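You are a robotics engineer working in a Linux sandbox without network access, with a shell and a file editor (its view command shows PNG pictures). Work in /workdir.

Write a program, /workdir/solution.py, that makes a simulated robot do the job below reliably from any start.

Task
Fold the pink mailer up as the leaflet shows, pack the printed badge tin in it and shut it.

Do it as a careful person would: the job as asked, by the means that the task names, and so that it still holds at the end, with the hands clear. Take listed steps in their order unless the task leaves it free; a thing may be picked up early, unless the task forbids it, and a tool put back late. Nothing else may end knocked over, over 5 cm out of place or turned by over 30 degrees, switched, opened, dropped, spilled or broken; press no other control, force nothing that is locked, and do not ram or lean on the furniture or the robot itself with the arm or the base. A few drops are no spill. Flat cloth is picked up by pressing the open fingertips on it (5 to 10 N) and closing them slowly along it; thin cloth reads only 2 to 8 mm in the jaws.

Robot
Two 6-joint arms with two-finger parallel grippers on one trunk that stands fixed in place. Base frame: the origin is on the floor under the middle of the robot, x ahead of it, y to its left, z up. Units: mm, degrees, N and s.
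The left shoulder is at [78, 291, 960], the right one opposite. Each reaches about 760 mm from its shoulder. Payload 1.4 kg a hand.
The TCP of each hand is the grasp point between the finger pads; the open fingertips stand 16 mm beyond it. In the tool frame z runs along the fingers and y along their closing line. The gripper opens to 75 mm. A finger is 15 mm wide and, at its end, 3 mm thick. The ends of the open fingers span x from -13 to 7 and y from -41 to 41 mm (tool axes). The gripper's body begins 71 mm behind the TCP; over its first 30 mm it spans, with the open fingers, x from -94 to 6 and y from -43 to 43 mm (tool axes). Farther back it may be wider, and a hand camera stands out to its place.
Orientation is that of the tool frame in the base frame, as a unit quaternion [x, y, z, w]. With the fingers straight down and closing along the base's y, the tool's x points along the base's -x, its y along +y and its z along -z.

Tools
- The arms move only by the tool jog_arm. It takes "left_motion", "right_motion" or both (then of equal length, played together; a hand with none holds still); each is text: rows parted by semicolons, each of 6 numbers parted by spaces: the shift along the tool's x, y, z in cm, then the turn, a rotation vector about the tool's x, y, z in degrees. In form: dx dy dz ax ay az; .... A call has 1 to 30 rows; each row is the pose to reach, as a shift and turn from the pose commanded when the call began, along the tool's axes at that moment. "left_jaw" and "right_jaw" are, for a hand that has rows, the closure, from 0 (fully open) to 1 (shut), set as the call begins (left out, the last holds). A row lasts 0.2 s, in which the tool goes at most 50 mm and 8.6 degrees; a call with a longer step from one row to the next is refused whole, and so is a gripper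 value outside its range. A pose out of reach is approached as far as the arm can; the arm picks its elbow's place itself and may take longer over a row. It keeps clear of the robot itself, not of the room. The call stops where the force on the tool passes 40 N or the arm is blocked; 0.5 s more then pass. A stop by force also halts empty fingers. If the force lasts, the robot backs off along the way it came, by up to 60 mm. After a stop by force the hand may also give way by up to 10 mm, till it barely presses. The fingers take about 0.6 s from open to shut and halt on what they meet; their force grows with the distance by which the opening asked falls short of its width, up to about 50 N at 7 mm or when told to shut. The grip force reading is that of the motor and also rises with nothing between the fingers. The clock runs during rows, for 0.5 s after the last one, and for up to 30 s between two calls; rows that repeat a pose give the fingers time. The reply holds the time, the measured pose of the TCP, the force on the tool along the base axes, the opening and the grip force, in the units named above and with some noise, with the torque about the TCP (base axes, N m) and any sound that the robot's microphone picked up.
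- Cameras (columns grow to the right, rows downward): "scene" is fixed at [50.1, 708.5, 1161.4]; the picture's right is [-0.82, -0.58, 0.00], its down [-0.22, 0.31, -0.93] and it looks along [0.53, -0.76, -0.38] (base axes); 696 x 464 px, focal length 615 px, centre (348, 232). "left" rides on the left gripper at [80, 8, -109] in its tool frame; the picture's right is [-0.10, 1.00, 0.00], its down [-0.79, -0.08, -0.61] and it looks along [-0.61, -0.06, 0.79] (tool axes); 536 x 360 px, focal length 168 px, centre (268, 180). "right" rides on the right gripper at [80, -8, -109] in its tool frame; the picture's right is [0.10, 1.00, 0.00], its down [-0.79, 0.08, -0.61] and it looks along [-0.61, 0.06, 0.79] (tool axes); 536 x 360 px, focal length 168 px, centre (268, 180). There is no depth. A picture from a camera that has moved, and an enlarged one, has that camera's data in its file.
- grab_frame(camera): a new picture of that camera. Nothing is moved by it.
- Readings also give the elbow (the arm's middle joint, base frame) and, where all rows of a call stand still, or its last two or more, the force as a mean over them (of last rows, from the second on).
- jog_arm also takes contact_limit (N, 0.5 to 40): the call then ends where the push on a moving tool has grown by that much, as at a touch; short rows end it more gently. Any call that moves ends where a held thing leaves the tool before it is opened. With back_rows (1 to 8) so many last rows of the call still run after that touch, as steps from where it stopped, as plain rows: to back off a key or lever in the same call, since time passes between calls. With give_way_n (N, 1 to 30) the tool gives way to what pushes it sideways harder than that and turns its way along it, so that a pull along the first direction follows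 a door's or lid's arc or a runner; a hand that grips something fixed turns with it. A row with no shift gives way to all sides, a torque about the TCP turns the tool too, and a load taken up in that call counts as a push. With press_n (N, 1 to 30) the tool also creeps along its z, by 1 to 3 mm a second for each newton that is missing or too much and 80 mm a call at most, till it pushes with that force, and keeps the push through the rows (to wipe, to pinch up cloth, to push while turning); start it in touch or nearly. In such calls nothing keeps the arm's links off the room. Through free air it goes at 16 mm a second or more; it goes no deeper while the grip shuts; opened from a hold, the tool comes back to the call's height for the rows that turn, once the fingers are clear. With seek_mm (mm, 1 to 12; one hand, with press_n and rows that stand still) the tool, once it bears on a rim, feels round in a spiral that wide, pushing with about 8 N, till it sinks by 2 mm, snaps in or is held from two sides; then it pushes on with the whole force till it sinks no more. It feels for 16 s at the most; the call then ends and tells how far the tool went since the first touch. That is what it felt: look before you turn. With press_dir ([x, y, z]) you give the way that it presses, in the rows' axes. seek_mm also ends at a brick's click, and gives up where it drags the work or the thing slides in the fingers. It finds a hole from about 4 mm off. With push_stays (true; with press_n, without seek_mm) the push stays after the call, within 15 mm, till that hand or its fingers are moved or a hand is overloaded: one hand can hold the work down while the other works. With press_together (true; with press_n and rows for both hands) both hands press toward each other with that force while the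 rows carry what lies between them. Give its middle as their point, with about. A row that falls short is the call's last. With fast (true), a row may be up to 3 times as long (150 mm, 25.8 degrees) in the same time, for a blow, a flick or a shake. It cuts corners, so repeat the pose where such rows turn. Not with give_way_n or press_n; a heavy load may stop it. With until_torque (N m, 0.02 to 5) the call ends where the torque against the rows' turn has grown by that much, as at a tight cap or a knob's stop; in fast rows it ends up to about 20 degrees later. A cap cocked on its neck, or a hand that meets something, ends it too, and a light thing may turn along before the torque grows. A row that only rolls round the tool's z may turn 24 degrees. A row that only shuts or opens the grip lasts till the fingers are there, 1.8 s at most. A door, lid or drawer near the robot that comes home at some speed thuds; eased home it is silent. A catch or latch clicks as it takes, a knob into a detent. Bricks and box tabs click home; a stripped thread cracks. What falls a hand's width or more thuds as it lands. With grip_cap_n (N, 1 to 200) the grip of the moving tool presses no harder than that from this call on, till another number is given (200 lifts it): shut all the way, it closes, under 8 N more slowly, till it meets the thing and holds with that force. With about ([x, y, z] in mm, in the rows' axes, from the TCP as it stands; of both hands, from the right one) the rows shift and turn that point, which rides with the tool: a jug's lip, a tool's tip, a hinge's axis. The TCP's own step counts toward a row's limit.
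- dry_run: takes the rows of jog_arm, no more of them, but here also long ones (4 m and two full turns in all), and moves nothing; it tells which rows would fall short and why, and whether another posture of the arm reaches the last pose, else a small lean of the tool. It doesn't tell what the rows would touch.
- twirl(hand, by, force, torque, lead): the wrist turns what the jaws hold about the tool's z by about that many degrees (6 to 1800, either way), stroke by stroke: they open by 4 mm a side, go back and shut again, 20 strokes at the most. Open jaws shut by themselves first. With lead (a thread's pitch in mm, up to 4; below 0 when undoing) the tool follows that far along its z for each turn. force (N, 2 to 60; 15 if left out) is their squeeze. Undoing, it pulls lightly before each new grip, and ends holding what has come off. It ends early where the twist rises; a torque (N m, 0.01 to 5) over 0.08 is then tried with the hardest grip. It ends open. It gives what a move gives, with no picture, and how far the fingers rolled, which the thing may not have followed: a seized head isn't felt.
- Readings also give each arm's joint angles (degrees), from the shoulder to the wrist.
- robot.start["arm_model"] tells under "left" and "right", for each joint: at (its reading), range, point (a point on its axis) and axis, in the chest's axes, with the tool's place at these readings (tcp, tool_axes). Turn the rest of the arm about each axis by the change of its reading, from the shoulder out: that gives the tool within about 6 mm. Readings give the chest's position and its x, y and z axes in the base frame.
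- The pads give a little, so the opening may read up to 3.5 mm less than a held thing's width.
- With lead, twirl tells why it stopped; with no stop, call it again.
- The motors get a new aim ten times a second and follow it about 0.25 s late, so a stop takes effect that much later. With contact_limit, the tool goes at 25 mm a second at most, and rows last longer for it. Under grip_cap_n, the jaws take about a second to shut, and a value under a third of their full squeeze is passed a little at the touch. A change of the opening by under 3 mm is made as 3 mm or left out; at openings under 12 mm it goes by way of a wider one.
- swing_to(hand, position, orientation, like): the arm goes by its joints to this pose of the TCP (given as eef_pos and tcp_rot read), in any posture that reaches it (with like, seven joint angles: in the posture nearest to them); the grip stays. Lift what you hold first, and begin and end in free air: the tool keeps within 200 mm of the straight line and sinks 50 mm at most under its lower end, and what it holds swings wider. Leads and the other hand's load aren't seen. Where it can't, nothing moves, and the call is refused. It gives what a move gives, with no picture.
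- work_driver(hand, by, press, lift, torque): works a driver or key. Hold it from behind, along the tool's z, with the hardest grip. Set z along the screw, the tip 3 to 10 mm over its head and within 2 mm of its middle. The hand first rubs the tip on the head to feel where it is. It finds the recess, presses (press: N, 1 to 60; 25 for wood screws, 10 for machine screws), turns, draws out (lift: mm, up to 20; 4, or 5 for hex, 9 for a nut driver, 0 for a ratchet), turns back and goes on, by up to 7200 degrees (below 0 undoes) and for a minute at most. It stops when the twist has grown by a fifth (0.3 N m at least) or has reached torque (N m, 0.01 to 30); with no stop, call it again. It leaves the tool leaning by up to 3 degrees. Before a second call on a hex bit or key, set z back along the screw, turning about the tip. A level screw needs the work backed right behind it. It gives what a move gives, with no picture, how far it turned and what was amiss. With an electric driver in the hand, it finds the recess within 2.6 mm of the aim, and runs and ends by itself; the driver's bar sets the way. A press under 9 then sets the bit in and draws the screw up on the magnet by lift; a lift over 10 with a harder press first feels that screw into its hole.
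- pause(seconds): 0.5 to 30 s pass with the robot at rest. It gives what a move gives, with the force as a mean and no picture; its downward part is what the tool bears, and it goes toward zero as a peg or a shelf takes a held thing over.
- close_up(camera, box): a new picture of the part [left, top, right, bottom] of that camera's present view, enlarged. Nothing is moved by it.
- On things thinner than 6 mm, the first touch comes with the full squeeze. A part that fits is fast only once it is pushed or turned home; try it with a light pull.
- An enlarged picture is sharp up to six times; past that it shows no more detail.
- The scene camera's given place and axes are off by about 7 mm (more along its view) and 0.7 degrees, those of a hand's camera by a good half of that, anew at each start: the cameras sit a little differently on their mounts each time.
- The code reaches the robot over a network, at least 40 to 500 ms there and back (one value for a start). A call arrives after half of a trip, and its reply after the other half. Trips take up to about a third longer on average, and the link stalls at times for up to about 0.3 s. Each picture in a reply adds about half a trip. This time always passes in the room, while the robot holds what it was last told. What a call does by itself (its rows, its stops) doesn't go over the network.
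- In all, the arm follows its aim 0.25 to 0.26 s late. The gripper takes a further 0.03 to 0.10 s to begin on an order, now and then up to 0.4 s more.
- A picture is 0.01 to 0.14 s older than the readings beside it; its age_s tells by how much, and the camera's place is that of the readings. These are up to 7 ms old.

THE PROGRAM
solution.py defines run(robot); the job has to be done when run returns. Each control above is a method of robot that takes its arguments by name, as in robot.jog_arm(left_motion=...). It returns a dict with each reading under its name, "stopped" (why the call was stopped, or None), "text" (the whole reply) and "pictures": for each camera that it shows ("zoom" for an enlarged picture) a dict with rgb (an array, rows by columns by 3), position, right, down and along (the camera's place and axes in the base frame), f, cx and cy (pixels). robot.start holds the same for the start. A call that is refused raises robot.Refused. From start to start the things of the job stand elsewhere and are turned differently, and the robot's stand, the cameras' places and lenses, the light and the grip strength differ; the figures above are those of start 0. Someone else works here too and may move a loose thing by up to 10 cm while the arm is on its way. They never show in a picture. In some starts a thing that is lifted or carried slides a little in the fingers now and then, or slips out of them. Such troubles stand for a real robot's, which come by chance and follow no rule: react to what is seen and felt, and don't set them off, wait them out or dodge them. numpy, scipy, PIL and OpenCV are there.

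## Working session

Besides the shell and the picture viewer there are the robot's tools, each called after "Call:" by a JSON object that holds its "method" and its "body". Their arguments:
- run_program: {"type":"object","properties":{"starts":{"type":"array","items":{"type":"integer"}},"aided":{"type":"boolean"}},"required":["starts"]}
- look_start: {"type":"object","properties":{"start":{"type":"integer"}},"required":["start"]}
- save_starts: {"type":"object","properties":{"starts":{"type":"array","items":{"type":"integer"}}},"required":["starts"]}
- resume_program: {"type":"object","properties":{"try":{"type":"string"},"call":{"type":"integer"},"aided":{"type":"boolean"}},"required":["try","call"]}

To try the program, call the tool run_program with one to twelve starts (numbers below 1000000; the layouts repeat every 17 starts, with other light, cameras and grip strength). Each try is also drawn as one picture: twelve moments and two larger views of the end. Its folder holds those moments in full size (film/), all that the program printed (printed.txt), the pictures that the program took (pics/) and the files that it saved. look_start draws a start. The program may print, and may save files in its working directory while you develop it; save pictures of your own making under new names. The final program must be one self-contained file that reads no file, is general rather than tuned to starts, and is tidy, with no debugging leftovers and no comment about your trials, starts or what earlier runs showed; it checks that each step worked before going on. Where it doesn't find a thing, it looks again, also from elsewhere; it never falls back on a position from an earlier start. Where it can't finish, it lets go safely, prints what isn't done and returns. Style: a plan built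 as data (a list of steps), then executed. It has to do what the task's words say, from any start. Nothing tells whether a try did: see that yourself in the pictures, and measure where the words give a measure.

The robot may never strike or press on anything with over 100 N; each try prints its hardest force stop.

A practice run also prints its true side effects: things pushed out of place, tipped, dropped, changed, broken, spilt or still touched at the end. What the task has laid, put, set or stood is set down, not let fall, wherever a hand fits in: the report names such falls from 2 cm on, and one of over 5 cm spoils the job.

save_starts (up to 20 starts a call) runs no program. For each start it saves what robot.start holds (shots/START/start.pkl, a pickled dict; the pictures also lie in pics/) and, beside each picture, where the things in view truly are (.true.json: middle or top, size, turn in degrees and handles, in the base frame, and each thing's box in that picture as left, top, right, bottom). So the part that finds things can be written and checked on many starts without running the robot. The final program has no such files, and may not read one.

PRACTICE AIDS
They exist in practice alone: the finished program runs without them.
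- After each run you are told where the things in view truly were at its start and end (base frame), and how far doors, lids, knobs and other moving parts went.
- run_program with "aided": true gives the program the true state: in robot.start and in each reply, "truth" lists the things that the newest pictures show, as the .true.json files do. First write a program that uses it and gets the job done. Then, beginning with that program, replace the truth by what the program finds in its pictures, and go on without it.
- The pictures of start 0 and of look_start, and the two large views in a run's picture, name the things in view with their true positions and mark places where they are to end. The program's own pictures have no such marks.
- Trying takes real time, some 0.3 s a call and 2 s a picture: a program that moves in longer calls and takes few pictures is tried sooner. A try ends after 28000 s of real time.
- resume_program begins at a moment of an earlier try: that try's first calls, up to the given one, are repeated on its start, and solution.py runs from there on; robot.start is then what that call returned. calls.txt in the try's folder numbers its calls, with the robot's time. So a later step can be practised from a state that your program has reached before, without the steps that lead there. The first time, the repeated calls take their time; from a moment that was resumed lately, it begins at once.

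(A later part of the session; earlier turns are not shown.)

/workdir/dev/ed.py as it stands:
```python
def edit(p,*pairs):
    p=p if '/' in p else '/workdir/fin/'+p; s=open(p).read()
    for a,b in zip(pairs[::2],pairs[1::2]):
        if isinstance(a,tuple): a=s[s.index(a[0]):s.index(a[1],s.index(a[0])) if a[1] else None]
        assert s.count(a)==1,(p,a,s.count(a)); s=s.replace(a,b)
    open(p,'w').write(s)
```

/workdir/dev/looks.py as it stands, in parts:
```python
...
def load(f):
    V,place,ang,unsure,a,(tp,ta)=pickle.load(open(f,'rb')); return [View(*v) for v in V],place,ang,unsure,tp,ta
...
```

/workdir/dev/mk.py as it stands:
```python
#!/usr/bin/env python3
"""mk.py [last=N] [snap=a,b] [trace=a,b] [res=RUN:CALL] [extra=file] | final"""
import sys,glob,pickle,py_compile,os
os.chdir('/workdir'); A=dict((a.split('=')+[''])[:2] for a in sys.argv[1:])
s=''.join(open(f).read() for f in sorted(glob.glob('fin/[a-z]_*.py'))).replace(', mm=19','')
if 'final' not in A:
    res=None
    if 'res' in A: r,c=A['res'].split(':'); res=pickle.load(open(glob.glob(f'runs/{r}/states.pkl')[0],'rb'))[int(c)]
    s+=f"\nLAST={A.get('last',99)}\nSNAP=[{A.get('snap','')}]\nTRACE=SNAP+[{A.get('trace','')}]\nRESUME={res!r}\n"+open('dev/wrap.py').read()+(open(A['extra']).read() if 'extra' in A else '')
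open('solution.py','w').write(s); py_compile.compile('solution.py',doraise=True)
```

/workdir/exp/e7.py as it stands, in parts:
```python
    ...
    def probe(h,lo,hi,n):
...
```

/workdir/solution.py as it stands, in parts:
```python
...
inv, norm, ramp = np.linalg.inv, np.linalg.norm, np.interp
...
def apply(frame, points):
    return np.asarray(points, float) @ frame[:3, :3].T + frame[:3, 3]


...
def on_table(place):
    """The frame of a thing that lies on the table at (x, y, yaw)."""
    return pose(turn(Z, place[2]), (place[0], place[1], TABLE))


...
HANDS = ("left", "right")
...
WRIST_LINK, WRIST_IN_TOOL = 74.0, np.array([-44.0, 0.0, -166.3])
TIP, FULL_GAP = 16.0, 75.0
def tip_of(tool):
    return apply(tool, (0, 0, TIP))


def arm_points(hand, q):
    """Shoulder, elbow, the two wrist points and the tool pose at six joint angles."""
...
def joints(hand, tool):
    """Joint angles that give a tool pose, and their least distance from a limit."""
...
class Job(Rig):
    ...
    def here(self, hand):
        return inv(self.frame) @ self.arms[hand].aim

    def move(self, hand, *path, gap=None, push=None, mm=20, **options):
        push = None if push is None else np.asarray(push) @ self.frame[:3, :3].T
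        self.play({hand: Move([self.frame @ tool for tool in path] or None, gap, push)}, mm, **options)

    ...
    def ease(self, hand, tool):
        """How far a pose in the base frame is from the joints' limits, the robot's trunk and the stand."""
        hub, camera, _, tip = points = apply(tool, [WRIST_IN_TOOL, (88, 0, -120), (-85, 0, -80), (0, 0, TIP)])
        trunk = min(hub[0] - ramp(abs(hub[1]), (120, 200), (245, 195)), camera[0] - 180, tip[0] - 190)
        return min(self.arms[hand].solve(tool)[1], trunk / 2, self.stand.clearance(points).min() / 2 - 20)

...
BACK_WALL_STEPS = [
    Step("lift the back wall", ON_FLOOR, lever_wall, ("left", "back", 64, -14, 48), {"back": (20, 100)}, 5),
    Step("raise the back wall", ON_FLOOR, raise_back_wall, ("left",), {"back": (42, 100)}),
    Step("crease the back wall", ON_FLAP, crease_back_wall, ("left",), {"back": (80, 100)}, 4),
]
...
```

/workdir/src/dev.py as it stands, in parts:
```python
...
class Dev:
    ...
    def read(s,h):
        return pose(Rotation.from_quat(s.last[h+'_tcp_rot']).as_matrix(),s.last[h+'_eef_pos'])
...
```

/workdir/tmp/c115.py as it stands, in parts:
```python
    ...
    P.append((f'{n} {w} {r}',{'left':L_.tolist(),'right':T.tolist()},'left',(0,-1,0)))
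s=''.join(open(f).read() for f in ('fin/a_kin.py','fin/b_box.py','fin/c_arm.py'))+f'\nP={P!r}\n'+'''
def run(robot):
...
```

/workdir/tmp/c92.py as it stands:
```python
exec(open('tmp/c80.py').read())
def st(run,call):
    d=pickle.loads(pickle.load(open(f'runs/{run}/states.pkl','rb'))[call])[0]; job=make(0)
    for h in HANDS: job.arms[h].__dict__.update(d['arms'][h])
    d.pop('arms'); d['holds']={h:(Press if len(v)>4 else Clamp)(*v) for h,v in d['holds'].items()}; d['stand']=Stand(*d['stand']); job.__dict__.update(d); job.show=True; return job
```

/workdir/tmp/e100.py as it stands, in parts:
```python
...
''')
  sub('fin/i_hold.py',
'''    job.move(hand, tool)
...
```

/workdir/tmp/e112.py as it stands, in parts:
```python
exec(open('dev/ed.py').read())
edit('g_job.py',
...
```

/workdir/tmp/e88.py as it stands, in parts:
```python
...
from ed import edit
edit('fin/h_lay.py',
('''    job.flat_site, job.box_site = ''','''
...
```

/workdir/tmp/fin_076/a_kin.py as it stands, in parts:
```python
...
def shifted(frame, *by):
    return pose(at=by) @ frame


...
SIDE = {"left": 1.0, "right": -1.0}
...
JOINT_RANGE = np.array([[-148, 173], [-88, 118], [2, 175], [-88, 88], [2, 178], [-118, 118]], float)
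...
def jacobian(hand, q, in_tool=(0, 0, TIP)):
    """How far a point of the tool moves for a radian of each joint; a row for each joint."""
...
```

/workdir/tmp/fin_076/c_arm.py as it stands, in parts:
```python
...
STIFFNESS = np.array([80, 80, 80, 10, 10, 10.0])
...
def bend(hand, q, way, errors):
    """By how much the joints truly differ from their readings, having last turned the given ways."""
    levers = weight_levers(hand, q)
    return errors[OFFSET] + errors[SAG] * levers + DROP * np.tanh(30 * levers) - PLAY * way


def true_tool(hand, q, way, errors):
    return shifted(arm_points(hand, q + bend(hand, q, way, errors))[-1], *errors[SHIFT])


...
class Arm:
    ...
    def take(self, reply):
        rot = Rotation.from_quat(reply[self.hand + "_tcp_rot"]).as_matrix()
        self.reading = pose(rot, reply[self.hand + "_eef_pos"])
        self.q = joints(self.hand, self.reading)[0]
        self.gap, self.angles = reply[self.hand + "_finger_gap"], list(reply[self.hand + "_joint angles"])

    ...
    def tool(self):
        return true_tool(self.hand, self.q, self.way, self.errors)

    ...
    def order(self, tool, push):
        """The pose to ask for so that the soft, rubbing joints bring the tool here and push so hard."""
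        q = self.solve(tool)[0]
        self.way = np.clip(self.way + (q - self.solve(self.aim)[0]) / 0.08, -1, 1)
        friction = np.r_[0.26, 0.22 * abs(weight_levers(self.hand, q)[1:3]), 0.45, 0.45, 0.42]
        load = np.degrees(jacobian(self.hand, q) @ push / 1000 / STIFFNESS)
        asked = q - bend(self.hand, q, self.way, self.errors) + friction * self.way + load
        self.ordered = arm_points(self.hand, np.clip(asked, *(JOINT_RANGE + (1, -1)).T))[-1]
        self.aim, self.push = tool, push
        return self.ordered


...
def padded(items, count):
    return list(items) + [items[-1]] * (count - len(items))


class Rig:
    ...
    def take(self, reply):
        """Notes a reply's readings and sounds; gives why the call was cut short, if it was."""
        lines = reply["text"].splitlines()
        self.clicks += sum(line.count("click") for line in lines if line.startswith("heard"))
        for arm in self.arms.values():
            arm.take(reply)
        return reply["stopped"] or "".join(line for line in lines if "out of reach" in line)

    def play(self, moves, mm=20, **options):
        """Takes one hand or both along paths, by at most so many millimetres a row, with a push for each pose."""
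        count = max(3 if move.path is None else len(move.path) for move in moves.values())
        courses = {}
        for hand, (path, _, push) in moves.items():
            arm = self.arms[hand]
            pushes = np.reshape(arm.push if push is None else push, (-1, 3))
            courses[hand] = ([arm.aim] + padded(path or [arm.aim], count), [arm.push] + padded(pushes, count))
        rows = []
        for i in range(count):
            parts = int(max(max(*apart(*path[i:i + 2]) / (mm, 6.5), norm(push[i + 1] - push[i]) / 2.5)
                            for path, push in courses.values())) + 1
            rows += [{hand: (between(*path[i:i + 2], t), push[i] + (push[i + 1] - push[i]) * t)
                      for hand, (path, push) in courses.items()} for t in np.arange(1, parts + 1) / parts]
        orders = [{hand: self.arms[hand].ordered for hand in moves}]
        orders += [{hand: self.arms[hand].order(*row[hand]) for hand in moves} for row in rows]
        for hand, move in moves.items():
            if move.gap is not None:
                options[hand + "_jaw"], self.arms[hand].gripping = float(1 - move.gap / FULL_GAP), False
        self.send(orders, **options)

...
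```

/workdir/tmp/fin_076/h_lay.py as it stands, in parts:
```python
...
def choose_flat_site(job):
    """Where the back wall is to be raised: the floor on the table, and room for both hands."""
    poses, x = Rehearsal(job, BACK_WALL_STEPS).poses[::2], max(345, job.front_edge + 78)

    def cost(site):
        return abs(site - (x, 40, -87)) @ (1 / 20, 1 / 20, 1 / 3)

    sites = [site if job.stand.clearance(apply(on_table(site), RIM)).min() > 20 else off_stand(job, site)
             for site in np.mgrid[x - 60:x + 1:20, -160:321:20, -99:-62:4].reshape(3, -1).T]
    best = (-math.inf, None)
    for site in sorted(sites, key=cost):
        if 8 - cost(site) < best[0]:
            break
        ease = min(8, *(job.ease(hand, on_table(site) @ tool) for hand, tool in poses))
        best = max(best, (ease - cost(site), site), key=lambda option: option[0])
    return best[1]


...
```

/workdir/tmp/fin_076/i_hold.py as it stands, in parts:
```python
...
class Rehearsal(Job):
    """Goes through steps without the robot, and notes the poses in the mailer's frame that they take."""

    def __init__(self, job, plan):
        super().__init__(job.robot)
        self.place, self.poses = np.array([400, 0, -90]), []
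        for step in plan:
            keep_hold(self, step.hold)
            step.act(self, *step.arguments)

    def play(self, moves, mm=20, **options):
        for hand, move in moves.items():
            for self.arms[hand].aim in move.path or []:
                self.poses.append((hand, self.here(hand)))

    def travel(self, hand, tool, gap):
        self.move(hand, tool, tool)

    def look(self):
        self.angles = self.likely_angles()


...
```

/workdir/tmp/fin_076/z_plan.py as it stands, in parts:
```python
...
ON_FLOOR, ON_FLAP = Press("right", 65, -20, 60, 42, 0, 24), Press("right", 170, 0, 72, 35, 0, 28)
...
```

Call:
{"method": "run_program", "body": {"starts": [106], "aided": true}}

```text
start 106: the program ran to its end; ended at 115 s after 415 calls; force stops 0; side effects: none; picture: runs/079_start106/film.png
truly, at the start (base frame, mm): pink mailer middle [369.0, 231.0, 741.0], turned 35.0 degrees; printed badge tin middle [361.0, -168.0, 752.0], turned 177.0 degrees; pink mailer inside top [366.0, 234.0, 743.0], turned 35.0 degrees; pink mailer left front ear middle [321.0, 98.0, 741.0], turned to -0.0 degrees (shut 90.0, open 0.0); pink mailer left inner wall middle [222.0, 128.0, 741.0], turned to 0.0 degrees (shut 90.0, open 0.0); pink mailer left wall top middle [246.0, 145.0, 741.0], turned to 0.0 degrees (shut 90.0, open 0.0); pink mailer back wall middle [321.0, 299.0, 741.0], turned to -0.0 degrees (shut 90.0, open 0.0); pink mailer left outer wall middle [270.0, 162.0, 741.0], turned to -0.0 degrees (shut 90.0, open 0.0); pink mailer lid middle [275.0, 366.0, 741.0], turned to -0.0 degrees (shut 90.0, open 0.0); pink mailer left back ear middle [228.0, 232.0, 741.0], turned to 0.0 degrees (shut 90.0, open 0.0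); pink mailer right back ear middle [416.0, 363.0, 741.0], turned to 0.0 degrees (shut 90.0, open 0.0); pink mailer left lid wing middle [191.0, 309.0, 741.0], turned to 0.0 degrees (shut 90.0, open 0.0); pink mailer right lid wing middle [357.0, 424.0, 741.0], turned to 0.0 degrees (shut 90.0, open 0.0); pink mailer tuck flap middle [230.0, 429.0, 741.0], turned to -0.0 degrees (shut 90.0, open 0.0); pink mailer right outer wall middle [467.0, 299.0, 741.0], turned to -0.0 degrees (shut 90.0, open 0.0); pink mailer front wall middle [416.0, 163.0, 741.0], turned to 0.0 degrees (shut 90.0, open 0.0)
truly, at the end (base frame, mm): pink mailer middle [369.0, 231.0, 741.0], turned 35.0 degrees; printed badge tin middle [361.0, -168.0, 752.0], turned 177.0 degrees; pink mailer inside top [366.0, 234.0, 743.0], turned 35.0 degrees; small yellow t-shirt middle [297.0, 758.0, 775.0], its own corners (two of the hem, then the upper outer ends) [[219.0, 751.0, 745.0], [291.0, 761.0, 745.0], [348.0, 657.0, 745.0], [243.0, 833.0, 745.0]], the middle of its top edge [382.0, 734.0, 749.0], 21% lying open; pink mailer tuck flap middle [230.0, 429.0, 741.0], turned to -0.0 degrees (shut 90.0, open 0.0); pink mailer right lid wing middle [357.0, 424.0, 741.0], turned to 0.0 degrees (shut 90.0, open 0.0); shirt tote middle [402.0, 745.0, 770.0], turned -90.0 degrees; pink mailer lid middle [275.0, 366.0, 741.0], turned to -0.0 degrees (shut 90.0, open 0.0); pink mailer right back ear middle [416.0, 363.0, 741.0], turned to 0.0 degrees (shut 90.0, open 0.0); small green t-shirt middle [506.0, 752.0, 776.0], its own corners (two of the hem, then the upper outer ends) [[489.0, 744.0, 765.0], [509.0, 738.0, 745.0], [525.0, 813.0, 745.0], [530.0, 648.0, 752.0]], the middle of its top edge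 [569.0, 749.0, 745.0], 20% lying open; pink mailer back wall middle [321.0, 299.0, 741.0], turned to -0.0 degrees (shut 90.0, open 0.0); pink mailer left lid wing middle [191.0, 309.0, 741.0], turned to 0.0 degrees (shut 90.0, open 0.0); pink mailer right outer wall middle [467.0, 299.0, 741.0], turned to -0.0 degrees (shut 90.0, open 0.0); pink mailer right wall top middle [492.0, 316.0, 741.0], turned to 0.0 degrees (shut 90.0, open 0.0); pink mailer right inner wall middle [516.0, 333.0, 741.0], turned to 0.0 degrees (shut 90.0, open 0.0); pink mailer left back ear middle [228.0, 232.0, 741.0], turned to 0.0 degrees (shut 90.0, open 0.0)
truly, parts that move: pink mailer left front ear turns from 90 (shut) to 0 (open) degrees: -0 at the start, -0 to -0 on the way, -0 at the end; pink mailer left inner wall turns from 90 (shut) to 0 (open) degrees: 0 at the start, 0 to 0 on the way, 0 at the end; pink mailer left wall top turns from 90 (shut) to 0 (open) degrees: 0 at the start, 0 to 0 on the way, 0 at the end; pink mailer back wall turns from 90 (shut) to 0 (open) degrees: -0 at the start, -0 to -0 on the way, -0 at the end; pink mailer left outer wall turns from 90 (shut) to 0 (open) degrees: -0 at the start, -0 to -0 on the way, -0 at the end; pink mailer lid turns from 90 (shut) to 0 (open) degrees: -0 at the start, -0 to -0 on the way, -0 at the end; pink mailer left back ear turns from 90 (shut) to 0 (open) degrees: 0 at the start, 0 to 0 on the way, 0 at the end; pink mailer right back ear turns from 90 (shut) to 0 (open) degrees: 0 at the start, 0 to 0 on the way, 0 at the end
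410
```

```bash
cd /workdir && python3 dev/mk.py final && cat > tmp/c121.py <<'E'
exec(open('solution.py').read())
import pickle
np.set_printoptions(precision=0,suppress=True,linewidth=200)
D=pickle.load(open('runs/079_start106/probe.pkl','rb'))
def model(T):
    hub,camera,_,tip=apply(T,[WRIST_IN_TOOL,(88,0,-120),(-85,0,-80),(0,0,TIP)])
    return min(hub[0]-ramp(abs(hub[1]),(120,200),(245,195)),camera[0]-180,tip[0]-190)
B=[];F=[]
for h,T,y,yaw,xs,t in D:
    f=re.search(r'rows? (\d+)',t)
    if f and 'body' in t: k=int(f[1])-1; B.append((h,on_table((xs[k],y,yaw))@T,xs[k],y,yaw,k))
    elif not f and 'REFUSED' not in t: F.append((h,on_table((xs[-1],y,yaw))@T))
if __name__=='__main__':
    print(len(D),len(B),len(F)); print({t[-1][:50] for t in D if 'body' not in t[-1]})
    for h in HANDS:
        b=[v for v in B if v[0]==h]; m=np.array([model(v[1]) for v in b]); print(h,len(b),np.percentile(m,[0,10,50,90,100]))
        for i in np.argsort(-m)[:60:5]:
            v=b[i]; q=joints(h,v[1])[0]; P=arm_points(h,q); print('  ',round(m[i]),np.array(v[2:]),'elbow',P[1],'wrist',P[2],'hub',P[3],'tip',tip_of(v[1]))
E
python3 tmp/c121.py
```

```text
410 161 243
{'every row is in reach', 'left hand would fall short: row 1 (row 1: joint 4 '}
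left 33 [-73. -67. -17.  -8.  -4.]
   -4 [240.  -7. -64.  24.] elbow [ 210.  359. 1183.] wrist [222. 363. 931.] hub [257. 377. 867.] tip [320. 217. 793.]
   -8 [215.  43. -66.  29.] elbow [ 230.  389. 1161.] wrist [242. 395. 909.] hub [258. 403. 837.] tip [314. 241. 763.]
   -10 [265. -83. -83.  19.] elbow [ 148.  223. 1205.] wrist [202. 175. 964.] hub [245. 138. 917.] tip [304.  33. 773.]
   -17 [ 255. -104.  -80.   21.] elbow [ 168.  168. 1177.] wrist [268.  46. 980.] hub [290.  20. 914.] tip [262. -77. 757.]
   -22 [245. 231. -82.  23.] elbow [ 163.  324. 1210.] wrist [290. 354. 993.] hub [286. 354. 920.] tip [255. 257. 762.]
   -63 [220. 233. -65.  28.] elbow [ 112.  320. 1222.] wrist [ 225.  363. 1000.] hub [227. 364. 926.] tip [225. 263. 768.]
   -68 [215. 163. -66.  29.] elbow [  93.  299. 1224.] wrist [205. 295. 998.] hub [223. 294. 926.] tip [220. 193. 768.]
right 128 [-44. -37.  -7.  23.  36.]
   36 [225. -15. -72.  27.] elbow [ 148. -240. 1209.] wrist [ 239. -178.  982.] hub [ 254. -168.  911.] tip [226. -83. 746.]
   31 [220. -73. -89.  28.] elbow [ 120. -304. 1221.] wrist [ 230. -312.  994.] hub [ 226. -312.  920.] tip [ 224. -243.  746.]
   26 [240. -62. -90.  24.] elbow [ 125. -266. 1219.] wrist [ 196. -230.  979.] hub [ 221. -217.  911.] tip [ 221. -127.  746.]
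   22 [250. -53. -95.  22.] elbow [ 126. -260. 1218.] wrist [ 187. -223.  976.] hub [ 217. -205.  911.] tip [ 225. -116.  746.]
   19 [ 220. -100.  -82.   28.] elbow [  22. -310. 1217.] wrist [ 213. -258. 1061.] hub [ 222. -255.  988.] tip [ 209. -167.  823.]
   17 [220.  26. -68.  28.] elbow [ 152. -219. 1203.] wrist [ 243. -139.  982.] hub [ 259. -125.  911.] tip [226. -42. 746.]
   15 [215. -43. -81.  29.] elbow [  34. -316. 1219.] wrist [ 198. -212. 1057.] hub [ 219. -199.  988.] tip [ 205. -110.  823.]
   13 [235. -76. -96.  25.] elbow [  -3. -295. 1211.] wrist [ 207. -313. 1071.] hub [ 208. -313.  997.] tip [ 216. -245.  823.]
   12 [220. 186. -69.  28.] elbow [ 154. -140. 1165.] wrist [238.   3. 975.] hub [257.  34. 911.] tip [225. 118. 746.]
   9 [235. 314. -84.  25.] elbow [ 142.  -79. 1112.] wrist [214. 115. 968.] hub [230. 158. 911.] tip [221. 247. 746.]
   6 [220. 110. -71.  28.] elbow [ 150. -179. 1189.] wrist [231. -70. 977.] hub [251. -43. 911.] tip [222.  42. 746.]
   3 [225.  39. -74.  27.] elbow [ 146. -215. 1204.] wrist [ 227. -136.  979.] hub [ 248. -115.  911.] tip [223. -29. 746.]
```

```bash
cd /workdir && cat > tmp/c122.py <<'E'
__name__='x'
exec(open('tmp/c121.py').read())
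import matplotlib; matplotlib.use('Agg'); import matplotlib.pyplot as plt
fig,ax=plt.subplots(1,4,figsize=(18,7))
for v in B:
    h,T=v[:2]; P=arm_points(h,joints(h,T)[0]); c='r' if h=='left' else ('b' if tip_of(T)[2]<780 else 'g')
    ax[0].plot(v[2],v[3],c+'.'); ax[1].plot(P[2][0],P[2][1]*-SIDE[h],c+'.'); ax[2].plot(P[3][0],P[3][1]*-SIDE[h],c+'.'); ax[3].plot(tip_of(T)[0],tip_of(T)[1]*-SIDE[h],c+'.')
for a,n in zip(ax,('site','wrist','hub','tip')): a.set_title(n); a.grid()
plt.tight_layout(); plt.savefig('tmp/b.png',dpi=75)
E
python3 tmp/c122.py 2>&1 | tail -3
```

```text
    import matplotlib; matplotlib.use('Agg'); import matplotlib.pyplot as plt
    ^^^^^^^^^^^^^^^^^
ModuleNotFoundError: No module named 'matplotlib'
```

```bash
cd /workdir && cat > tmp/c122.py <<'E'
__name__='x'
exec(open('tmp/c121.py').read())
im=np.full((720,1400,3),255,np.uint8)
def px(k,x,y): return int(k*350+(x-150)*2),int(400-y*0.75)
for k,n in enumerate(('site','wrist','hub','tip')):
    for x in range(160,320,20): cv2.line(im,px(k,x,-420),px(k,x,420),(220,)*3); cv2.putText(im,str(x),px(k,x-6,440),0,.35,(0,0,0))
    for y in range(-400,401,100): cv2.line(im,px(k,160,y),px(k,310,y),(220,)*3); cv2.putText(im,str(y),px(k,300,y),0,.35,(0,0,0))
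    cv2.putText(im,n,px(k,200,490),0,.6,(0,0,0))
for v in B:
    h,T=v[:2]; P=arm_points(h,joints(h,T)[0]); c=(0,0,255) if h=='left' else ((255,0,0) if tip_of(T)[2]<780 else (0,160,0))
    for k,(x,y) in enumerate([(v[2],v[3])]+[(p[0],p[1]*-SIDE[h]) for p in (P[2],P[3],tip_of(T))]): cv2.circle(im,px(k,x,y),3,c,-1)
cv2.imwrite('tmp/b.png',im)
E
python3 tmp/c122.py 2>&1 | tail -3
```

```text
(no output)
```

View /workdir/tmp/b.png

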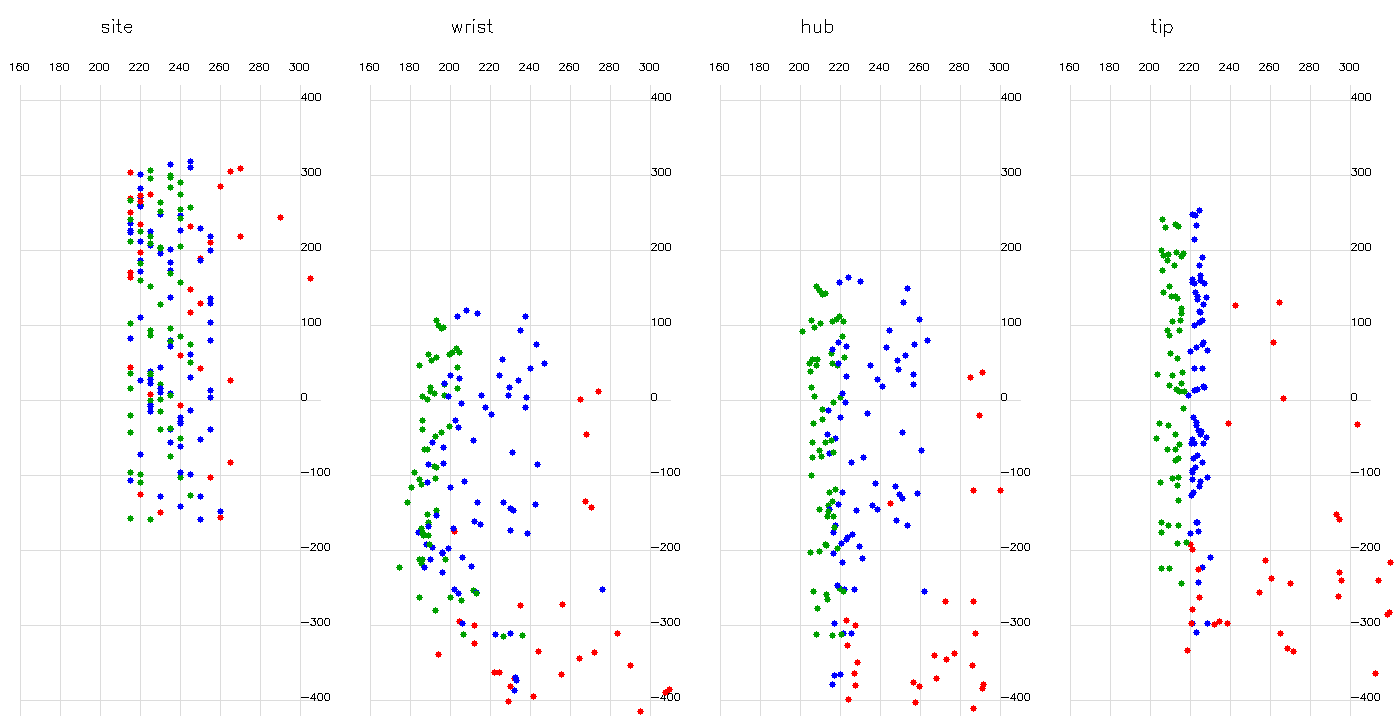

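```bash
cd /workdir && tail -52 runs/076_start106/calls.txt | awk '{printf "%s %.1f %s; ", $1, $2-p, $4; p=$2}'; cat > tmp/c123.py <<'E'
__name__='x'
exec(open('tmp/c121.py').read())
from scipy.optimize import least_squares
# rail ends against the chest's front face
def pts(T,p): return apply(T,[(x,s*p[0],z) for s in (-1,1) for x in (p[1],p[2]) for z in (-85,-125)]+[(88,0,-120)])
for v in B[:0]: pass
for name,sel in (('right low',lambda v:v[0]=='right' and tip_of(v[1])[2]<780),('right high',lambda v:v[0]=='right' and tip_of(v[1])[2]>780),('left',lambda v:v[0]=='left')):
    print(name)
    for v in [v for v in B if sel(v) and v[5]>0][:(5 if name!='left' else 34)]:
        T=v[1]; P=apply(T,[(-44,s*85,-105) for s in (-1,1)]); q=joints(v[0],T)[0]; print('  site',np.array(v[2:5]),'rail',P[P[:,0].argmin()],'cam',apply(T,(88,0,-120)),'hub',apply(T,WRIST_IN_TOOL),'q',q)
E
python3 tmp/c123.py
```

```text
191 383.0 jog_arm; 192 1.8 jog_arm; 193 1.2 jog_arm; 194 4.4 jog_arm; 195 1.4 jog_arm; 196 1.4 jog_arm; 197 1.8 jog_arm; 198 2.4 jog_arm; 199 4.4 jog_arm; 200 0.9 swing_to; 201 1.0 swing_to; 202 2.5 jog_arm; 203 0.3 grab_frame; 204 0.4 grab_frame; 205 4.6 jog_arm; 206 0.3 grab_frame; 207 0.4 grab_frame; 208 3.9 jog_arm; 209 2.2 jog_arm; 210 2.4 jog_arm; 211 0.9 swing_to; 212 1.1 swing_to; 213 1.3 jog_arm; 214 1.4 jog_arm; 215 1.8 jog_arm; 216 1.2 jog_arm; 217 4.3 jog_arm; 218 1.4 jog_arm; 219 1.4 jog_arm; 220 1.8 jog_arm; 221 2.3 jog_arm; 222 4.5 jog_arm; 223 0.9 swing_to; 224 1.0 swing_to; 225 2.6 jog_arm; 226 0.3 grab_frame; 227 0.4 grab_frame; 228 4.6 jog_arm; 229 0.2 grab_frame; 230 0.5 grab_frame; 231 2.0 jog_arm; 232 1.4 jog_arm; 233 1.8 jog_arm; 234 1.1 jog_arm; 235 4.4 jog_arm; 236 1.4 jog_arm; 237 1.3 jog_arm; 238 1.8 jog_arm; 239 1.2 jog_arm; 240 4.4 jog_arm; 241 1.0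 swing_to; 242 1.0 swing_to; right low
  site [255. 104. -98.] rail [135.   6. 865.] cam [ 204. -113.  788.] hub [214. -46. 911.] q [ 59.  27. 141. -28.  75. -18.]
  site [240. -62. -90.] rail [ 136. -176.  865.] cam [ 222. -284.  788.] hub [ 221. -217.  911.] q [ 27.  12. 164. -17.  53. -56.]
  site [245.  60. -97.] rail [ 137. -131.  870.] cam [ 207. -257.  807.] hub [ 217. -176.  920.] q [ 38.  11. 160. -17.  66. -39.]
  site [220. 186. -69.] rail [163.  42. 865.] cam [281. -28. 788.] hub [257.  34. 911.] q [ 60.  39. 114.  -2.  58. -43.]
  site [215. 226. -64.] rail [169.  79. 865.] cam [293.  18. 788.] hub [264.  79. 911.] q [ 62.  45. 100.   6.  57. -46.]
right high
  site [225. 295. -88.] rail [124. 178. 949.] cam [214.  73. 872.] hub [211. 140. 995.] q [ 71.  40.  89.  10.  76. -16.]
  site [220. 225. -92.] rail [128.  25. 947.] cam [208. -95. 884.] hub [211. -13. 997.] q [ 62.  15. 127.   6.  76. -22.]
  site [220. 261. -82.] rail [132. 134. 942.] cam [231.  39. 865.] hub [222. 105. 988.] q [ 68.  36.  99.   8.  71. -23.]
  site [230.  20. -88.] rail [130. -97. 942.] cam [ 219. -202.  865.] hub [ 216. -135.  988.] q [ 47.  -3. 150.   1.  61. -37.]
  site [220. 159. -83.] rail [130.  33. 942.] cam [229. -63. 865.] hub [220.   4. 988.] q [ 62.  19. 125.  -0.  67. -28.]
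left
  site [ 260. -157.  -76.] rail [274.  11. 819.] cam [163. -85. 874.] hub [285. -30. 914.] q [ 56.  40. 110.   1.  80.  72.]
  site [215. 163. -66.] rail [206. 333. 830.] cam [112. 219. 886.] hub [223. 294. 926.] q [  2.   3. 165.  -2.  63.  30.]
  site [290. 243. -73.] rail [273. 362. 922.] cam [172. 429. 821.] hub [261. 466. 923.] q [-39.  21. 139.  17.  44. -42.]
  site [265.  26. -71.] rail [303. 299. 819.] cam [172. 219. 856.] hub [287. 269. 918.] q [  8.  16. 153. -13.  57.  21.]
  site [250. 129. -89.] rail [213. 246. 902.] cam [168. 340. 783.] hub [229. 350. 909.] q [-16.  13. 167. -29.  41. -30.]
  site [305. 162. -69.] rail [279. 279. 922.] cam [174. 339. 821.] hub [260. 382. 923.] q [-22.  12. 156. -11.  49. -13.]
  site [260. 285. -77.] rail [277. 452. 819.] cam [164. 358. 874.] hub [287. 411. 914.] q [-26.  24. 138.  26.  61. -14.]
  site [270. 218. -66.] rail [256. 386. 819.] cam [162. 272. 874.] hub [273. 346. 914.] q [-12.  17. 150.   6.  61.  13.]
  site [265. -83. -83.] rail [238.  33. 913.] cam [170. 120. 800.] hub [245. 138. 917.] q [ 41.  22. 156. -48.  83.  26.]
  site [245. 147. -85.] rail [257. 267. 923.] cam [171. 354. 824.] hub [268. 371. 923.] q [-19.  14. 151.   5.  45. -31.]
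  site [245. 231. -82.] rail [280. 396. 824.] cam [158. 313. 879.] hub [286. 354. 920.] q [-13.  19. 144.  20.  60.  -6.]
  site [250.  42. -82.] rail [268. 164. 925.] cam [170. 245. 831.] hub [273. 268. 924.] q [  8.  12. 158. -20.  56.   6.]
  site [215.  43. -66.] rail [270. 386. 735.] cam [172. 294. 818.] hub [258. 403. 837.] q [-28.  40. 150. -25.  25.  15.]
  site [225. 274. -95.] rail [281. 280. 904.] cam [158. 374. 874.] hub [291. 384. 914.] q [-20.  25. 137.  32.  63. -29.]
  site [ 230. -150.  -93.] rail [ 286. -141.  904.] cam [158. -53. 874.] hub [291. -37. 914.] q [ 56.  42. 106.   8.  72.  56.]
  site [215. 304. -63.] rail [198. 473. 830.] cam [110. 355. 886.] hub [217. 435. 926.] q [-41.  15. 148.  25.  61. -16.]
  site [250. 188. -82.] rail [281. 354. 819.] cam [161. 269. 874.] hub [288. 311. 914.] q [ -3.  19. 147.  11.  60.   6.]
  site [ 255. -104.  -80.] rail [282.  62. 819.] cam [163. -25. 874.] hub [290.  20. 914.] q [ 51.  35. 120.  -2.  76.  64.]
  site [220. 233. -65.] rail [209. 403. 830.] cam [117. 288. 886.] hub [227. 364. 926.] q [-21.   8. 157.  13.  60.   4.]
  site [255. 210. -74.] rail [265. 379. 824.] cam [157. 279. 879.] hub [277. 338. 920.] q [-10.  16. 149.  12.  60.   7.]
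  site [215. 170. -68.] rail [212. 341. 830.] cam [114. 230. 886.] hub [228. 301. 926.] q [ -0.   4. 163.   1.  62.  25.]
  site [ 220. -126.  -77.] rail [300. 145. 804.] cam [171.  81. 869.] hub [300. 121. 906.] q [ 37.  28. 138. -16.  61.  49.]
  site [215. 268. -66.] rail [207. 438. 830.] cam [113. 325. 886.] hub [224. 399. 926.] q [-31.  11. 153.  20.  60.  -9.]
  site [225.   7. -92.] rail [283.  16. 909.] cam [154. 102. 879.] hub [287. 121. 920.] q [ 38.  24. 137.   0.  66.  40.]
  site [220. 196. -64.] rail [205. 366. 830.] cam [115. 248. 886.] hub [224. 327. 926.] q [ -9.   4. 162.   4.  61.  19.]
  site [215. 250. -68.] rail [212. 421. 830.] cam [114. 310. 886.] hub [228. 381. 926.] q [-26.  10. 155.  18.  60.  -4.]
  site [270. 308. -69.] rail [266. 477. 819.] cam [166. 368. 874.] hub [281. 436. 914.] q [-32.  25. 136.  26.  61. -13.]
  site [240.  59. -63.] rail [269. 426. 765.] cam [175. 331. 848.] hub [256. 443. 867.] q [-36.  33. 143.   3.  24.   1.]
  site [220. 265. -63.] rail [205. 450. 821.] cam [107. 350. 895.] hub [209. 441. 925.] q [-43.  17. 146.  35.  44. -24.]
  site [245. 117. -86.] rail [255. 236. 922.] cam [172. 325. 821.] hub [267. 340. 923.] q [-11.  12. 155.  -5.  47. -21.]
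  site [265. 305. -74.] rail [273. 473. 819.] cam [165. 372. 874.] hub [285. 432. 914.] q [-30.  25. 135.  27.  61. -16.]
  site [220. 273. -98.] rail [276. 276. 904.] cam [158. 376. 874.] hub [292. 379. 914.] q [-19.  25. 137.  33.  64. -31.]
  site [240.  -7. -64.] rail [270. 360. 765.] cam [176. 265. 848.] hub [257. 377. 867.] q [-21.  32. 159. -41.  28.  33.]
```

```bash
cd /workdir; cat > tmp/c124.py <<'E'
__name__='x'
exec(open('tmp/c121.py').read())
from scipy.optimize import least_squares
TB=[shifted(v[1],2.5,0,0) for v in B if v[5]>0]; TF=[v[1] for v in F]
def m(T,p):
    P=apply(T,[(x,s*p[0],z) for s in (-1,1) for x,z in ((p[1],p[2]),)]+[(0,s*40,TIP) for s in (-1,1)]+[(88,0,-120)])
    return min(P[:2,0].min()-p[3],P[2:4,0].min()-p[4],P[4,0]-p[5])
def low(T): return apply(T,(88,0,-120))[2]<882 or apply(T,(88,0,-120))[0]>150
TB=[T for T in TB if low(T)]; TF=[T for T in TF if low(T)]
for p0 in ([85,-44,-105,135,150,170],[45,-85,-85,160,185,170],[60,-60,-100,150,190,170]):
    r=least_squares(lambda p:[m(T,p) for T in TB]+[min(m(T,p),0)*.5 for T in TF],p0,loss='soft_l1',f_scale=3)
    e=np.array([m(T,r.x) for T in TB]); print(r.x,np.percentile(e,[0,5,50,95,100]),np.percentile([m(T,r.x) for T in TF],[0,5,20]))
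p=r.x
def loaded(h,T,push):
    q=joints(h,T)[0]; q=q+np.degrees(jacobian(h,q)@push/1000/STIFFNESS); return arm_points(h,np.clip(q,*(JOINT_RANGE+(1,-1)).T))[-1]
print('106:',m(loaded('right',on_table((272,155,-85))@shifted(ON_FLOOR.tool(None),0,0,3),-24*.8*Z),p))
for hold in (ON_FLOOR,ON_FLAP):
  for yaw in (-95,-87,-79,-71):
    print(yaw,[(y,round(m(on_table((285,y,yaw))@hold.tool(None),p)),round(m(loaded('right',on_table((285,y,yaw))@hold.tool(None),-hold.force*Z),p))) for y in range(-120,321,80)])
E
python3 tmp/c124.py
```

```text
[ -0. -75. -54. 221. 150. 165.] [-16. -13.   2.  11.  14.] [-74. -14.  -5.]
[  61. -162.  -88.  150.  179.  165.] [-13. -10.   1.  11.  14.] [-74. -13.  -6.]
[  60.  -60. -100.  150.  181.  165.] [-15. -12.   2.  10.  13.] [-74. -14.  -5.]
106: -8.279278922953807
-95 [(-120, 38, -7), (-40, 38, -25), (40, 38, -29), (120, 38, -27), (200, 38, -24), (280, 38, -20)]
-87 [(-120, 47, 16), (-40, 47, -5), (40, 47, -13), (120, 47, -14), (200, 47, -12), (280, 47, -9)]
-79 [(-120, 57, 38), (-40, 57, 18), (40, 57, 6), (120, 57, 2), (200, 57, 2), (280, 57, 4)]
-71 [(-120, 68, 61), (-40, 68, 41), (40, 68, 28), (120, 68, 22), (200, 68, 20), (280, 68, 20)]
-95 [(-120, 49, 24), (-40, 49, -2), (40, 49, -19), (120, 49, -24), (200, 49, -22), (280, 49, -19)]
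-87 [(-120, 73, 55), (-40, 73, 33), (40, 73, 14), (120, 73, 5), (200, 73, 3), (280, 73, 5)]
-79 [(-120, 97, 85), (-40, 97, 66), (40, 97, 48), (120, 97, 37), (200, 97, 32), (280, 97, 32)]
-71 [(-120, 121, 110), (-40, 121, 99), (40, 121, 82), (120, 121, 70), (200, 121, 64), (280, 121, 61)]
```

```bash
cd /workdir && cat > tmp/c125.py <<'E'
__name__='x'
exec(open('tmp/c121.py').read())
from scipy.optimize import differential_evolution
TB=np.array([shifted(v[1],2.5,0,0) for v in B if v[5]>0 and v[0]=='right']); TF=np.array([v[1] for v in F if v[0]=='right'])
def m(T,p):
    P=np.array([(p[0],s*p[1],p[2],1) for s in (-1,1)]+[(p[3],s*p[4],p[5],1) for s in (-1,1)])
    return (T[...,0,:]@P.T-np.repeat(p[6:8],2)).min(-1)
r=differential_evolution(lambda p:np.abs(m(TB,p)).sum()+np.maximum(-m(TF,p),0).sum(),[(-100,20),(20,100),(-200,16)]*2+[(120,190)]*2,seed=1,maxiter=500,tol=1e-4)
print(r.x,np.percentile(m(TB,r.x),[0,5,50,95,100]),np.percentile(m(TF,r.x),[0,5,20]))
for name,sel in (('low',TB[:,2,3]<790),('high',TB[:,2,3]>790)):
    r=differential_evolution(lambda p:np.abs(m(TB[sel],p)).sum(),[(-100,20),(20,100),(-200,16)]*2+[(120,190)]*2,seed=1,maxiter=500,tol=1e-4)
    print(name,r.x,np.percentile(m(TB[sel],r.x),[0,5,50,95,100]))
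E
python3 tmp/c125.py; for f in runs/06[3-9]_*/log.txt runs/07[0-4]_*/log.txt; do s=$(echo $f | sed 's/.*start\([0-9]*\).*/\1/'); l=$(grep -h edges $f | cut -c6-); [ -n "$l" ] && echo "$((s%17)) $l"; done | sort -n | awk '{c[$1]++; if(c[$1]<=2) print}'
```

```text
[ -99.   27. -157. -100.   20.   16.  190.  175.] [-7. -6.  4. 15. 19.] [-3. -1. -1.]
low [-55.  38. -17.  16.  98. -33. 185. 127.] [-3. -2. -0.  3.  4.]
high [  20.   95.   -9.  -57.   88. -167.  120.  122.] [-5. -4.  0.  2.  3.]
0 edges [ 291. -397.  721.] site [369.  40. -87.]
0 edges [ 292. -400.  722.] site [370.  40. -87.]
1 edges [ 183. -351.  609.] site [337.  40. -87.]
1 edges [ 184. -351.  609.] site [337.  40. -87.]
2 edges [ 132. -418.  607.] site [325.  40. -87.]
2 edges [ 133. -411.  600.] site [327.  40. -87.]
3 edges [ 283. -405.  758.] site [361.  40. -87.]
3 edges [ 285. -392.  752.] site [363.  40. -87.]
4 edges [ 135. -416.  511.] site [ 285 -120  -87]
4 edges [ 137. -420.  509.] site [ 285 -120  -87]
5 edges [ 184. -347.  598.] site [324.  40. -87.]
5 edges [ 188. -349.  596.] site [323.  40. -87.]
6 edges [ 289. -413.  761.] site [367.  40. -87.]
6 edges [ 291. -414.  757.] site [369.  40. -87.]
7 edges [ 220. -397.  685.] site [345  40 -87]
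7 edges [ 222. -387.  683.] site [345  40 -87]
8 edges [ 192. -398.  661.] site [345  40 -87]
8 edges [ 193. -403.  660.] site [345  40 -87]
9 edges [ 287. -349.  668.] site [365.  40. -87.]
9 edges [ 289. -350.  666.] site [367.  40. -87.]
10 edges [ 185. -413.  639.] site [345  40 -87]
11 edges [ 290. -342.  683.] site [368.  40. -87.]
11 edges [ 290. -345.  680.] site [368.  40. -87.]
12 edges [ 231. -391.  672.] site [345  40 -87]
12 edges [ 233. -394.  660.] site [345  40 -87]
13 edges [ 243. -410.  670.] site [345  40 -87]
14 edges [ 293. -412.  719.] site [371.  40. -87.]
14 edges [ 295. -410.  722.] site [373.  40. -87.]
15 edges [ 241. -402.  721.] site [345  40 -87]
15 edges [ 245. -409.  720.] site [345  40 -87]
16 edges [ 195. -403.  616.] site [343.  40. -87.]
16 edges [ 196. -395.  625.] site [345.  40. -87.]
```

```bash
cd /workdir && python3 - <<'E'
exec(open('dev/ed.py').read())
edit('c_arm.py','''def true_tool(hand''','''def yielding(hand, q, push):
    """By how much the soft joints lag behind their orders while the fingertips push so hard."""
    return np.degrees(jacobian(hand, q) @ push / 1000 / STIFFNESS)


def trunk_room(hand, tool, push):
    """How far the pose that has to be asked for, so as to push there, keeps the hand off the robot's trunk."""
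    q = joints(hand, tool)[0]
    asked = arm_points(hand, q + yielding(hand, q, push))[-1]
    return min(apply(asked, [(15, 95, -25), (15, -95, -25), (88, 0, -120)])[:, 0] - (128, 128, 172))


def true_tool(hand''','''        load = np.degrees(jacobian(self.hand, q) @ push / 1000 / STIFFNESS)
        asked = q - bend(self.hand, q, self.way, self.errors) + friction * self.way + load
''','''        asked = q - bend(self.hand, q, self.way, self.errors) + friction * self.way + yielding(self.hand, q, push)
''')
edit('i_hold.py','''    """Goes through steps without the robot, and notes the poses in the mailer's frame that they take."""''','''    """Goes through steps without the robot, and notes their poses in the mailer's frame with their pushes."""''',
'''            for self.arms[hand].aim in move.path or []:
                self.poses.append((hand, self.here(hand)))
''','''            arm = self.arms[hand]
            path, pushes = move.path or [arm.aim] * 2, np.reshape(arm.push if move.push is None else move.push, (-1, 3))
            for arm.aim, arm.push in zip(path, padded(pushes, len(path))):
                self.poses.append((hand, self.here(hand), arm.push))
''')
edit('h_lay.py','''    sites = [site if''','''    def ease(hand, tool, push):
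        return min(8, job.ease(hand, tool), 2 * (trunk_room(hand, tool, push) - 8))

    sites = [site if''','''        ease = min(8, *(job.ease(hand, on_table(site) @ tool) for hand, tool in poses))
        best = max(best, (ease - cost(site), site), key=lambda option: option[0])
''','''        least = min(ease(hand, on_table(site) @ tool, push) for hand, tool, push in poses)
        best = max(best, (least - cost(site), site), key=lambda option: option[0])
''')
E
python3 dev/mk.py final; awk 'length>120' solution.py; head -20 tmp/c80.py | cut -c1-200; cat > tmp/c126.py <<'E'
exec(open('tmp/c92.py').read())
import glob,time
np.set_printoptions(precision=0,suppress=True,linewidth=200)
seen={}
for f in sorted(glob.glob('runs/0[67]*/states.pkl'),reverse=True):
    r=f.split('/')[1]; L=int(r.split('start')[1])%17
    if int(r[:3])<63 or (L in seen and L!=4): continue
    S=pickle.load(open(f,'rb')); c=min(S)
    if pickle.loads(S[c])[1]!=1: continue
    seen[L]=1; job=st(r,c); t=time.time(); site=choose_flat_site(job); t=time.time()-t
    poses=Rehearsal(job,BACK_WALL_STEPS).poses
    print(L,r,job.flat_site,'->',site,'%.1fs'%t,[round(min(trunk_room(h,on_table(site)@T,p) for h,T,p in poses if h==k)) for k in HANDS])
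E
python3 tmp/c126.py
```

```text
import sys; sys.argv=['x']; __name__='x'
exec(open('dev/fake.py').read())
def clear(h,Ts,gap,ang,place=(400,40,-90),skip=('floor',)):
    F=on_table(place); best={}
    for T in Ts:
        S=hand_spheres(h,F@T,gap); S[:,:3]=apply(inv(F),S[:,:3])
        for k,d in card_gap(S,ang).items():
            if k in skip: continue
            j=d.argmin()
            if d[j]<best.get(k,(99,))[0]: best[k]=(d[j],nm(j))
    return ' '.join(f'{k}:{v[1]}={v[0]:.0f}' for k,v in best.items() if v[0]<15)Traceback (most recent call last):
  File "/workdir/tmp/c126.py", line 10, in <module>
    seen[L]=1; job=st(r,c); t=time.time(); site=choose_flat_site(job); t=time.time()-t
                   ~~^^^^^
  File "<string>", line 3, in st
  File "<string>", line 52, in make
TypeError: 'int' object is not subscriptable
```

```bash
cd /workdir && cat > tmp/c126.py <<'E'
exec(open('tmp/c92.py').read())
import glob,time
np.set_printoptions(precision=0,suppress=True,linewidth=200)
def main():
  seen={}
  for f in sorted(glob.glob('runs/0[67]*/states.pkl'),reverse=True):
    r=f.split('/')[1]; L=int(r.split('start')[1])%17
    if int(r[:3])<63 or (L in seen and L!=4): continue
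    S=pickle.load(open(f,'rb')); c=min(S)
    if pickle.loads(S[c])[1]!=1: continue
    seen[L]=1; job=st(r,c); t=time.time(); site=choose_flat_site(job); t=time.time()-t
    poses=Rehearsal(job,BACK_WALL_STEPS).poses
    print(L,r,job.flat_site,'->',site,'%.1fs'%t,[round(min(trunk_room(h,on_table(site)@T,p) for h,T,p in poses if h==k)) for k in HANDS])
main()
E
python3 tmp/c126.py; grep -n "def trunk_room" solution.py
```

```text
4 078_start1755 [ 285 -120  -87] -> [ 285 -120  -87] 33.8s [12, 18]
4 078_start1738 [ 285 -120  -87] -> [ 285 -120  -87] 30.1s [12, 18]
4 078_start1721 [ 285 -120  -87] -> [ 285 -120  -87] 34.7s [12, 18]
4 078_start1704 [ 285 -120  -87] -> [ 285 -120  -87] 34.3s [12, 18]
4 078_start106 [265. 140. -87.] -> [ 285 -120  -87] 32.7s [12, 18]
12 074_start97 [345  40 -87] -> [345  40 -87] 0.2s [73, 47]
11 074_start96 [369.  40. -87.] -> [369.  40. -87.] 0.2s [97, 69]
9 074_start94 [367.  40. -87.] -> [367.  40. -87.] 0.2s [95, 67]
8 074_start93 [345  40 -87] -> [345  40 -87] 0.2s [73, 47]
7 074_start92 [345  40 -87] -> [345  40 -87] 0.2s [73, 47]
6 074_start91 [367.  40. -87.] -> [367.  40. -87.] 0.2s [95, 68]
5 074_start90 [324.  40. -87.] -> [324.  40. -87.] 0.2s [53, 28]
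4 074_start89 [ 285 -120  -87] -> [ 285 -120  -87] 31.6s [12, 18]
3 074_start88 [366.  40. -87.] -> [366.  40. -87.] 0.2s [94, 66]
2 074_start87 [325.  40. -87.] -> [325.  40. -87.] 0.2s [53, 28]
1 074_start86 [337.  40. -87.] -> [337.  40. -87.] 0.2s [65, 39]
0 074_start85 [369.  40. -87.] -> [369.  40. -87.] 0.2s [97, 70]
14 068_start65 [371.  40. -87.] -> [371.  40. -87.] 0.2s [99, 71]
16 066_start50 [345.  40. -87.] -> [345.  40. -87.] 0.2s [73, 47]
15 066_start49 [345  40 -87] -> [345  40 -87] 0.2s [73, 47]
13 066_start47 [345  40 -87] -> [345  40 -87] 0.2s [73, 47]
10 066_start44 [345  40 -87] -> [345  40 -87] 0.2s [73, 47]
4 066_start38 [ 285 -120  -87] -> [ 285 -120  -87] 30.5s [12, 18]
4 065_start21 [ 285 -120  -87] -> [ 285 -120  -87] 31.1s [12, 18]
315:def trunk_room(hand, tool, push):
```

```bash
cd /workdir && python3 - <<'E'
exec(open('dev/ed.py').read())
edit('h_lay.py','''    def ease(hand, tool, push):
        return min(8, job.ease(hand, tool), 2 * (trunk_room(hand, tool, push) - 8))
''','''    def merits(site):
        for hand, tool, push in poses:
            tool = on_table(site) @ tool
            yield min(8, job.ease(hand, tool), 2 * (trunk_room(hand, tool, push) - 8)) - cost(site)
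''','''    best = (-math.inf, None)
    for site in sorted(sites, key=cost):
        if 8 - cost(site) < best[0]:
            break
        least = min(ease(hand, on_table(site) @ tool, push) for hand, tool, push in poses)
        best = max(best, (least - cost(site), site), key=lambda option: option[0])
    return best[1]
''','''    best, best_merit = None, -math.inf
    for site in sorted(sites, key=cost):
        if all(merit > best_merit for merit in merits(site)):
            best, best_merit = site, min(merits(site))
    return best
''')
E
python3 dev/mk.py final; awk 'length>120' solution.py; python3 tmp/c126.py | awk 'NR<=8 || /078|065/' ; cat tmp/inject.py | head -40; timeout 500 python3 dev/mock.py 2 2>&1 | tail -5
```

```text
4 078_start1755 [ 285 -120  -87] -> [ 285 -120  -87] 2.6s [12, 18]
4 078_start1738 [ 285 -120  -87] -> [ 285 -120  -87] 2.6s [12, 18]
4 078_start1721 [ 285 -120  -87] -> [ 285 -120  -87] 2.8s [12, 18]
4 078_start1704 [ 285 -120  -87] -> [ 285 -120  -87] 2.8s [12, 18]
4 078_start106 [265. 140. -87.] -> [ 285 -120  -87] 3.0s [12, 18]
12 074_start97 [345  40 -87] -> [345  40 -87] 0.4s [73, 47]
11 074_start96 [369.  40. -87.] -> [369.  40. -87.] 0.4s [97, 69]
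9 074_start94 [367.  40. -87.] -> [367.  40. -87.] 0.4s [95, 67]
4 065_start21 [ 285 -120  -87] -> [ 285 -120  -87] 2.7s [12, 18]

PL={0: [456.8, 81.5, -43.0], 1: [369.6, 334.5, -60.4], 2: [303.4, 64.2, 16.3], 3: [467.9, 52.7, 45.4], 4: [366.4, 227.9, 34.7], 5: [353.5, 270.1, -94.2], 6: [457.6, 120.9, -94.0], 7: [398.6, 137.9, -98.1], 8: [380.5, 111.1, -54.2], 9: [460.9, 214.2, -99.6], 11: [484.3, 285.5, 61.0], 12: [404.6, 109.0, -115.5]}
INJ={0: [(20, 'roll_side+6', 1), (29, 'bend_tuck+12', 1)], 5: [(21, 'curl_flap+20', 1), (30, 'crease_tuck+22', 1)], 6: [(18, 'pinch+4', 1), (24, 'bend_wing+9', 1)], 7: [(7, 'push_back_wall+18', 1), (25, 'crease_wing+18', 1)], 8: [(12, 'push_through+7', 6), (32, 'crease_lid+17', 1)], 9: [(14, 'fold_ear+19', 1), (33, 'shut_lid+28', 1)], 12: [(20, 'roll_side+12', 1), (33, 'shut_lid+25', 1)], 13: [(5, 'lever_wall+14', 1), (28, 'crease_wing+14', 1)], 14: [(21, 'curl_flap+20', 1), (33, 'press_lid+3', 1)], 15: [(9, 'lever_wall+14', 1), (23, 'carry_box+6', 1)], 16: [(6, 'push_back_wall+18', 1), (27, 'pinch+2', 1)], 3: [(20, 'curl_flap+19', 1), (33, 'reach_lid+4', 1)]}
INJ.update({1:INJ[13],2:INJ[14],4:INJ[15],11:INJ[16]})
SEEN={}
_send=Rig.send
def send(job,*a,**k):
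    _send(job,*a,**k)
    if job.place is None: return
    if 'lay' not in SEEN: SEEN['lay']=min(PL,key=lambda i:norm(job.place-PL[i])); PX.log('layout',SEEN['lay'])
    key=(PX.step,PX.where); SEEN[key]=SEEN.get(key,0)+1
    if (*key,SEEN[key]) in INJ.get(SEEN['lay'],()):
        job.anchor(); raise Setback('INJECTED')
Rig.send=send
The mailer is folded, packed and shut.
[array([0.00334348, 0.00029764]), array([0.00879995, 0.00052382])]
mock ok t=1278 calls=571
```

```bash
cd /workdir && cat > tmp/inject2.py <<'E'

_carry=carry_tin
def carry_tin(job,*path):
    if PX.step==22 and job.attempt==0: path=[shifted(T,0,0,min(0,54-tip_of(T)[2])) for T in path]
    _carry(job,*path)
E
python3 dev/mk.py last=24 extra=tmp/inject2.py
```

```text
(no output)
```

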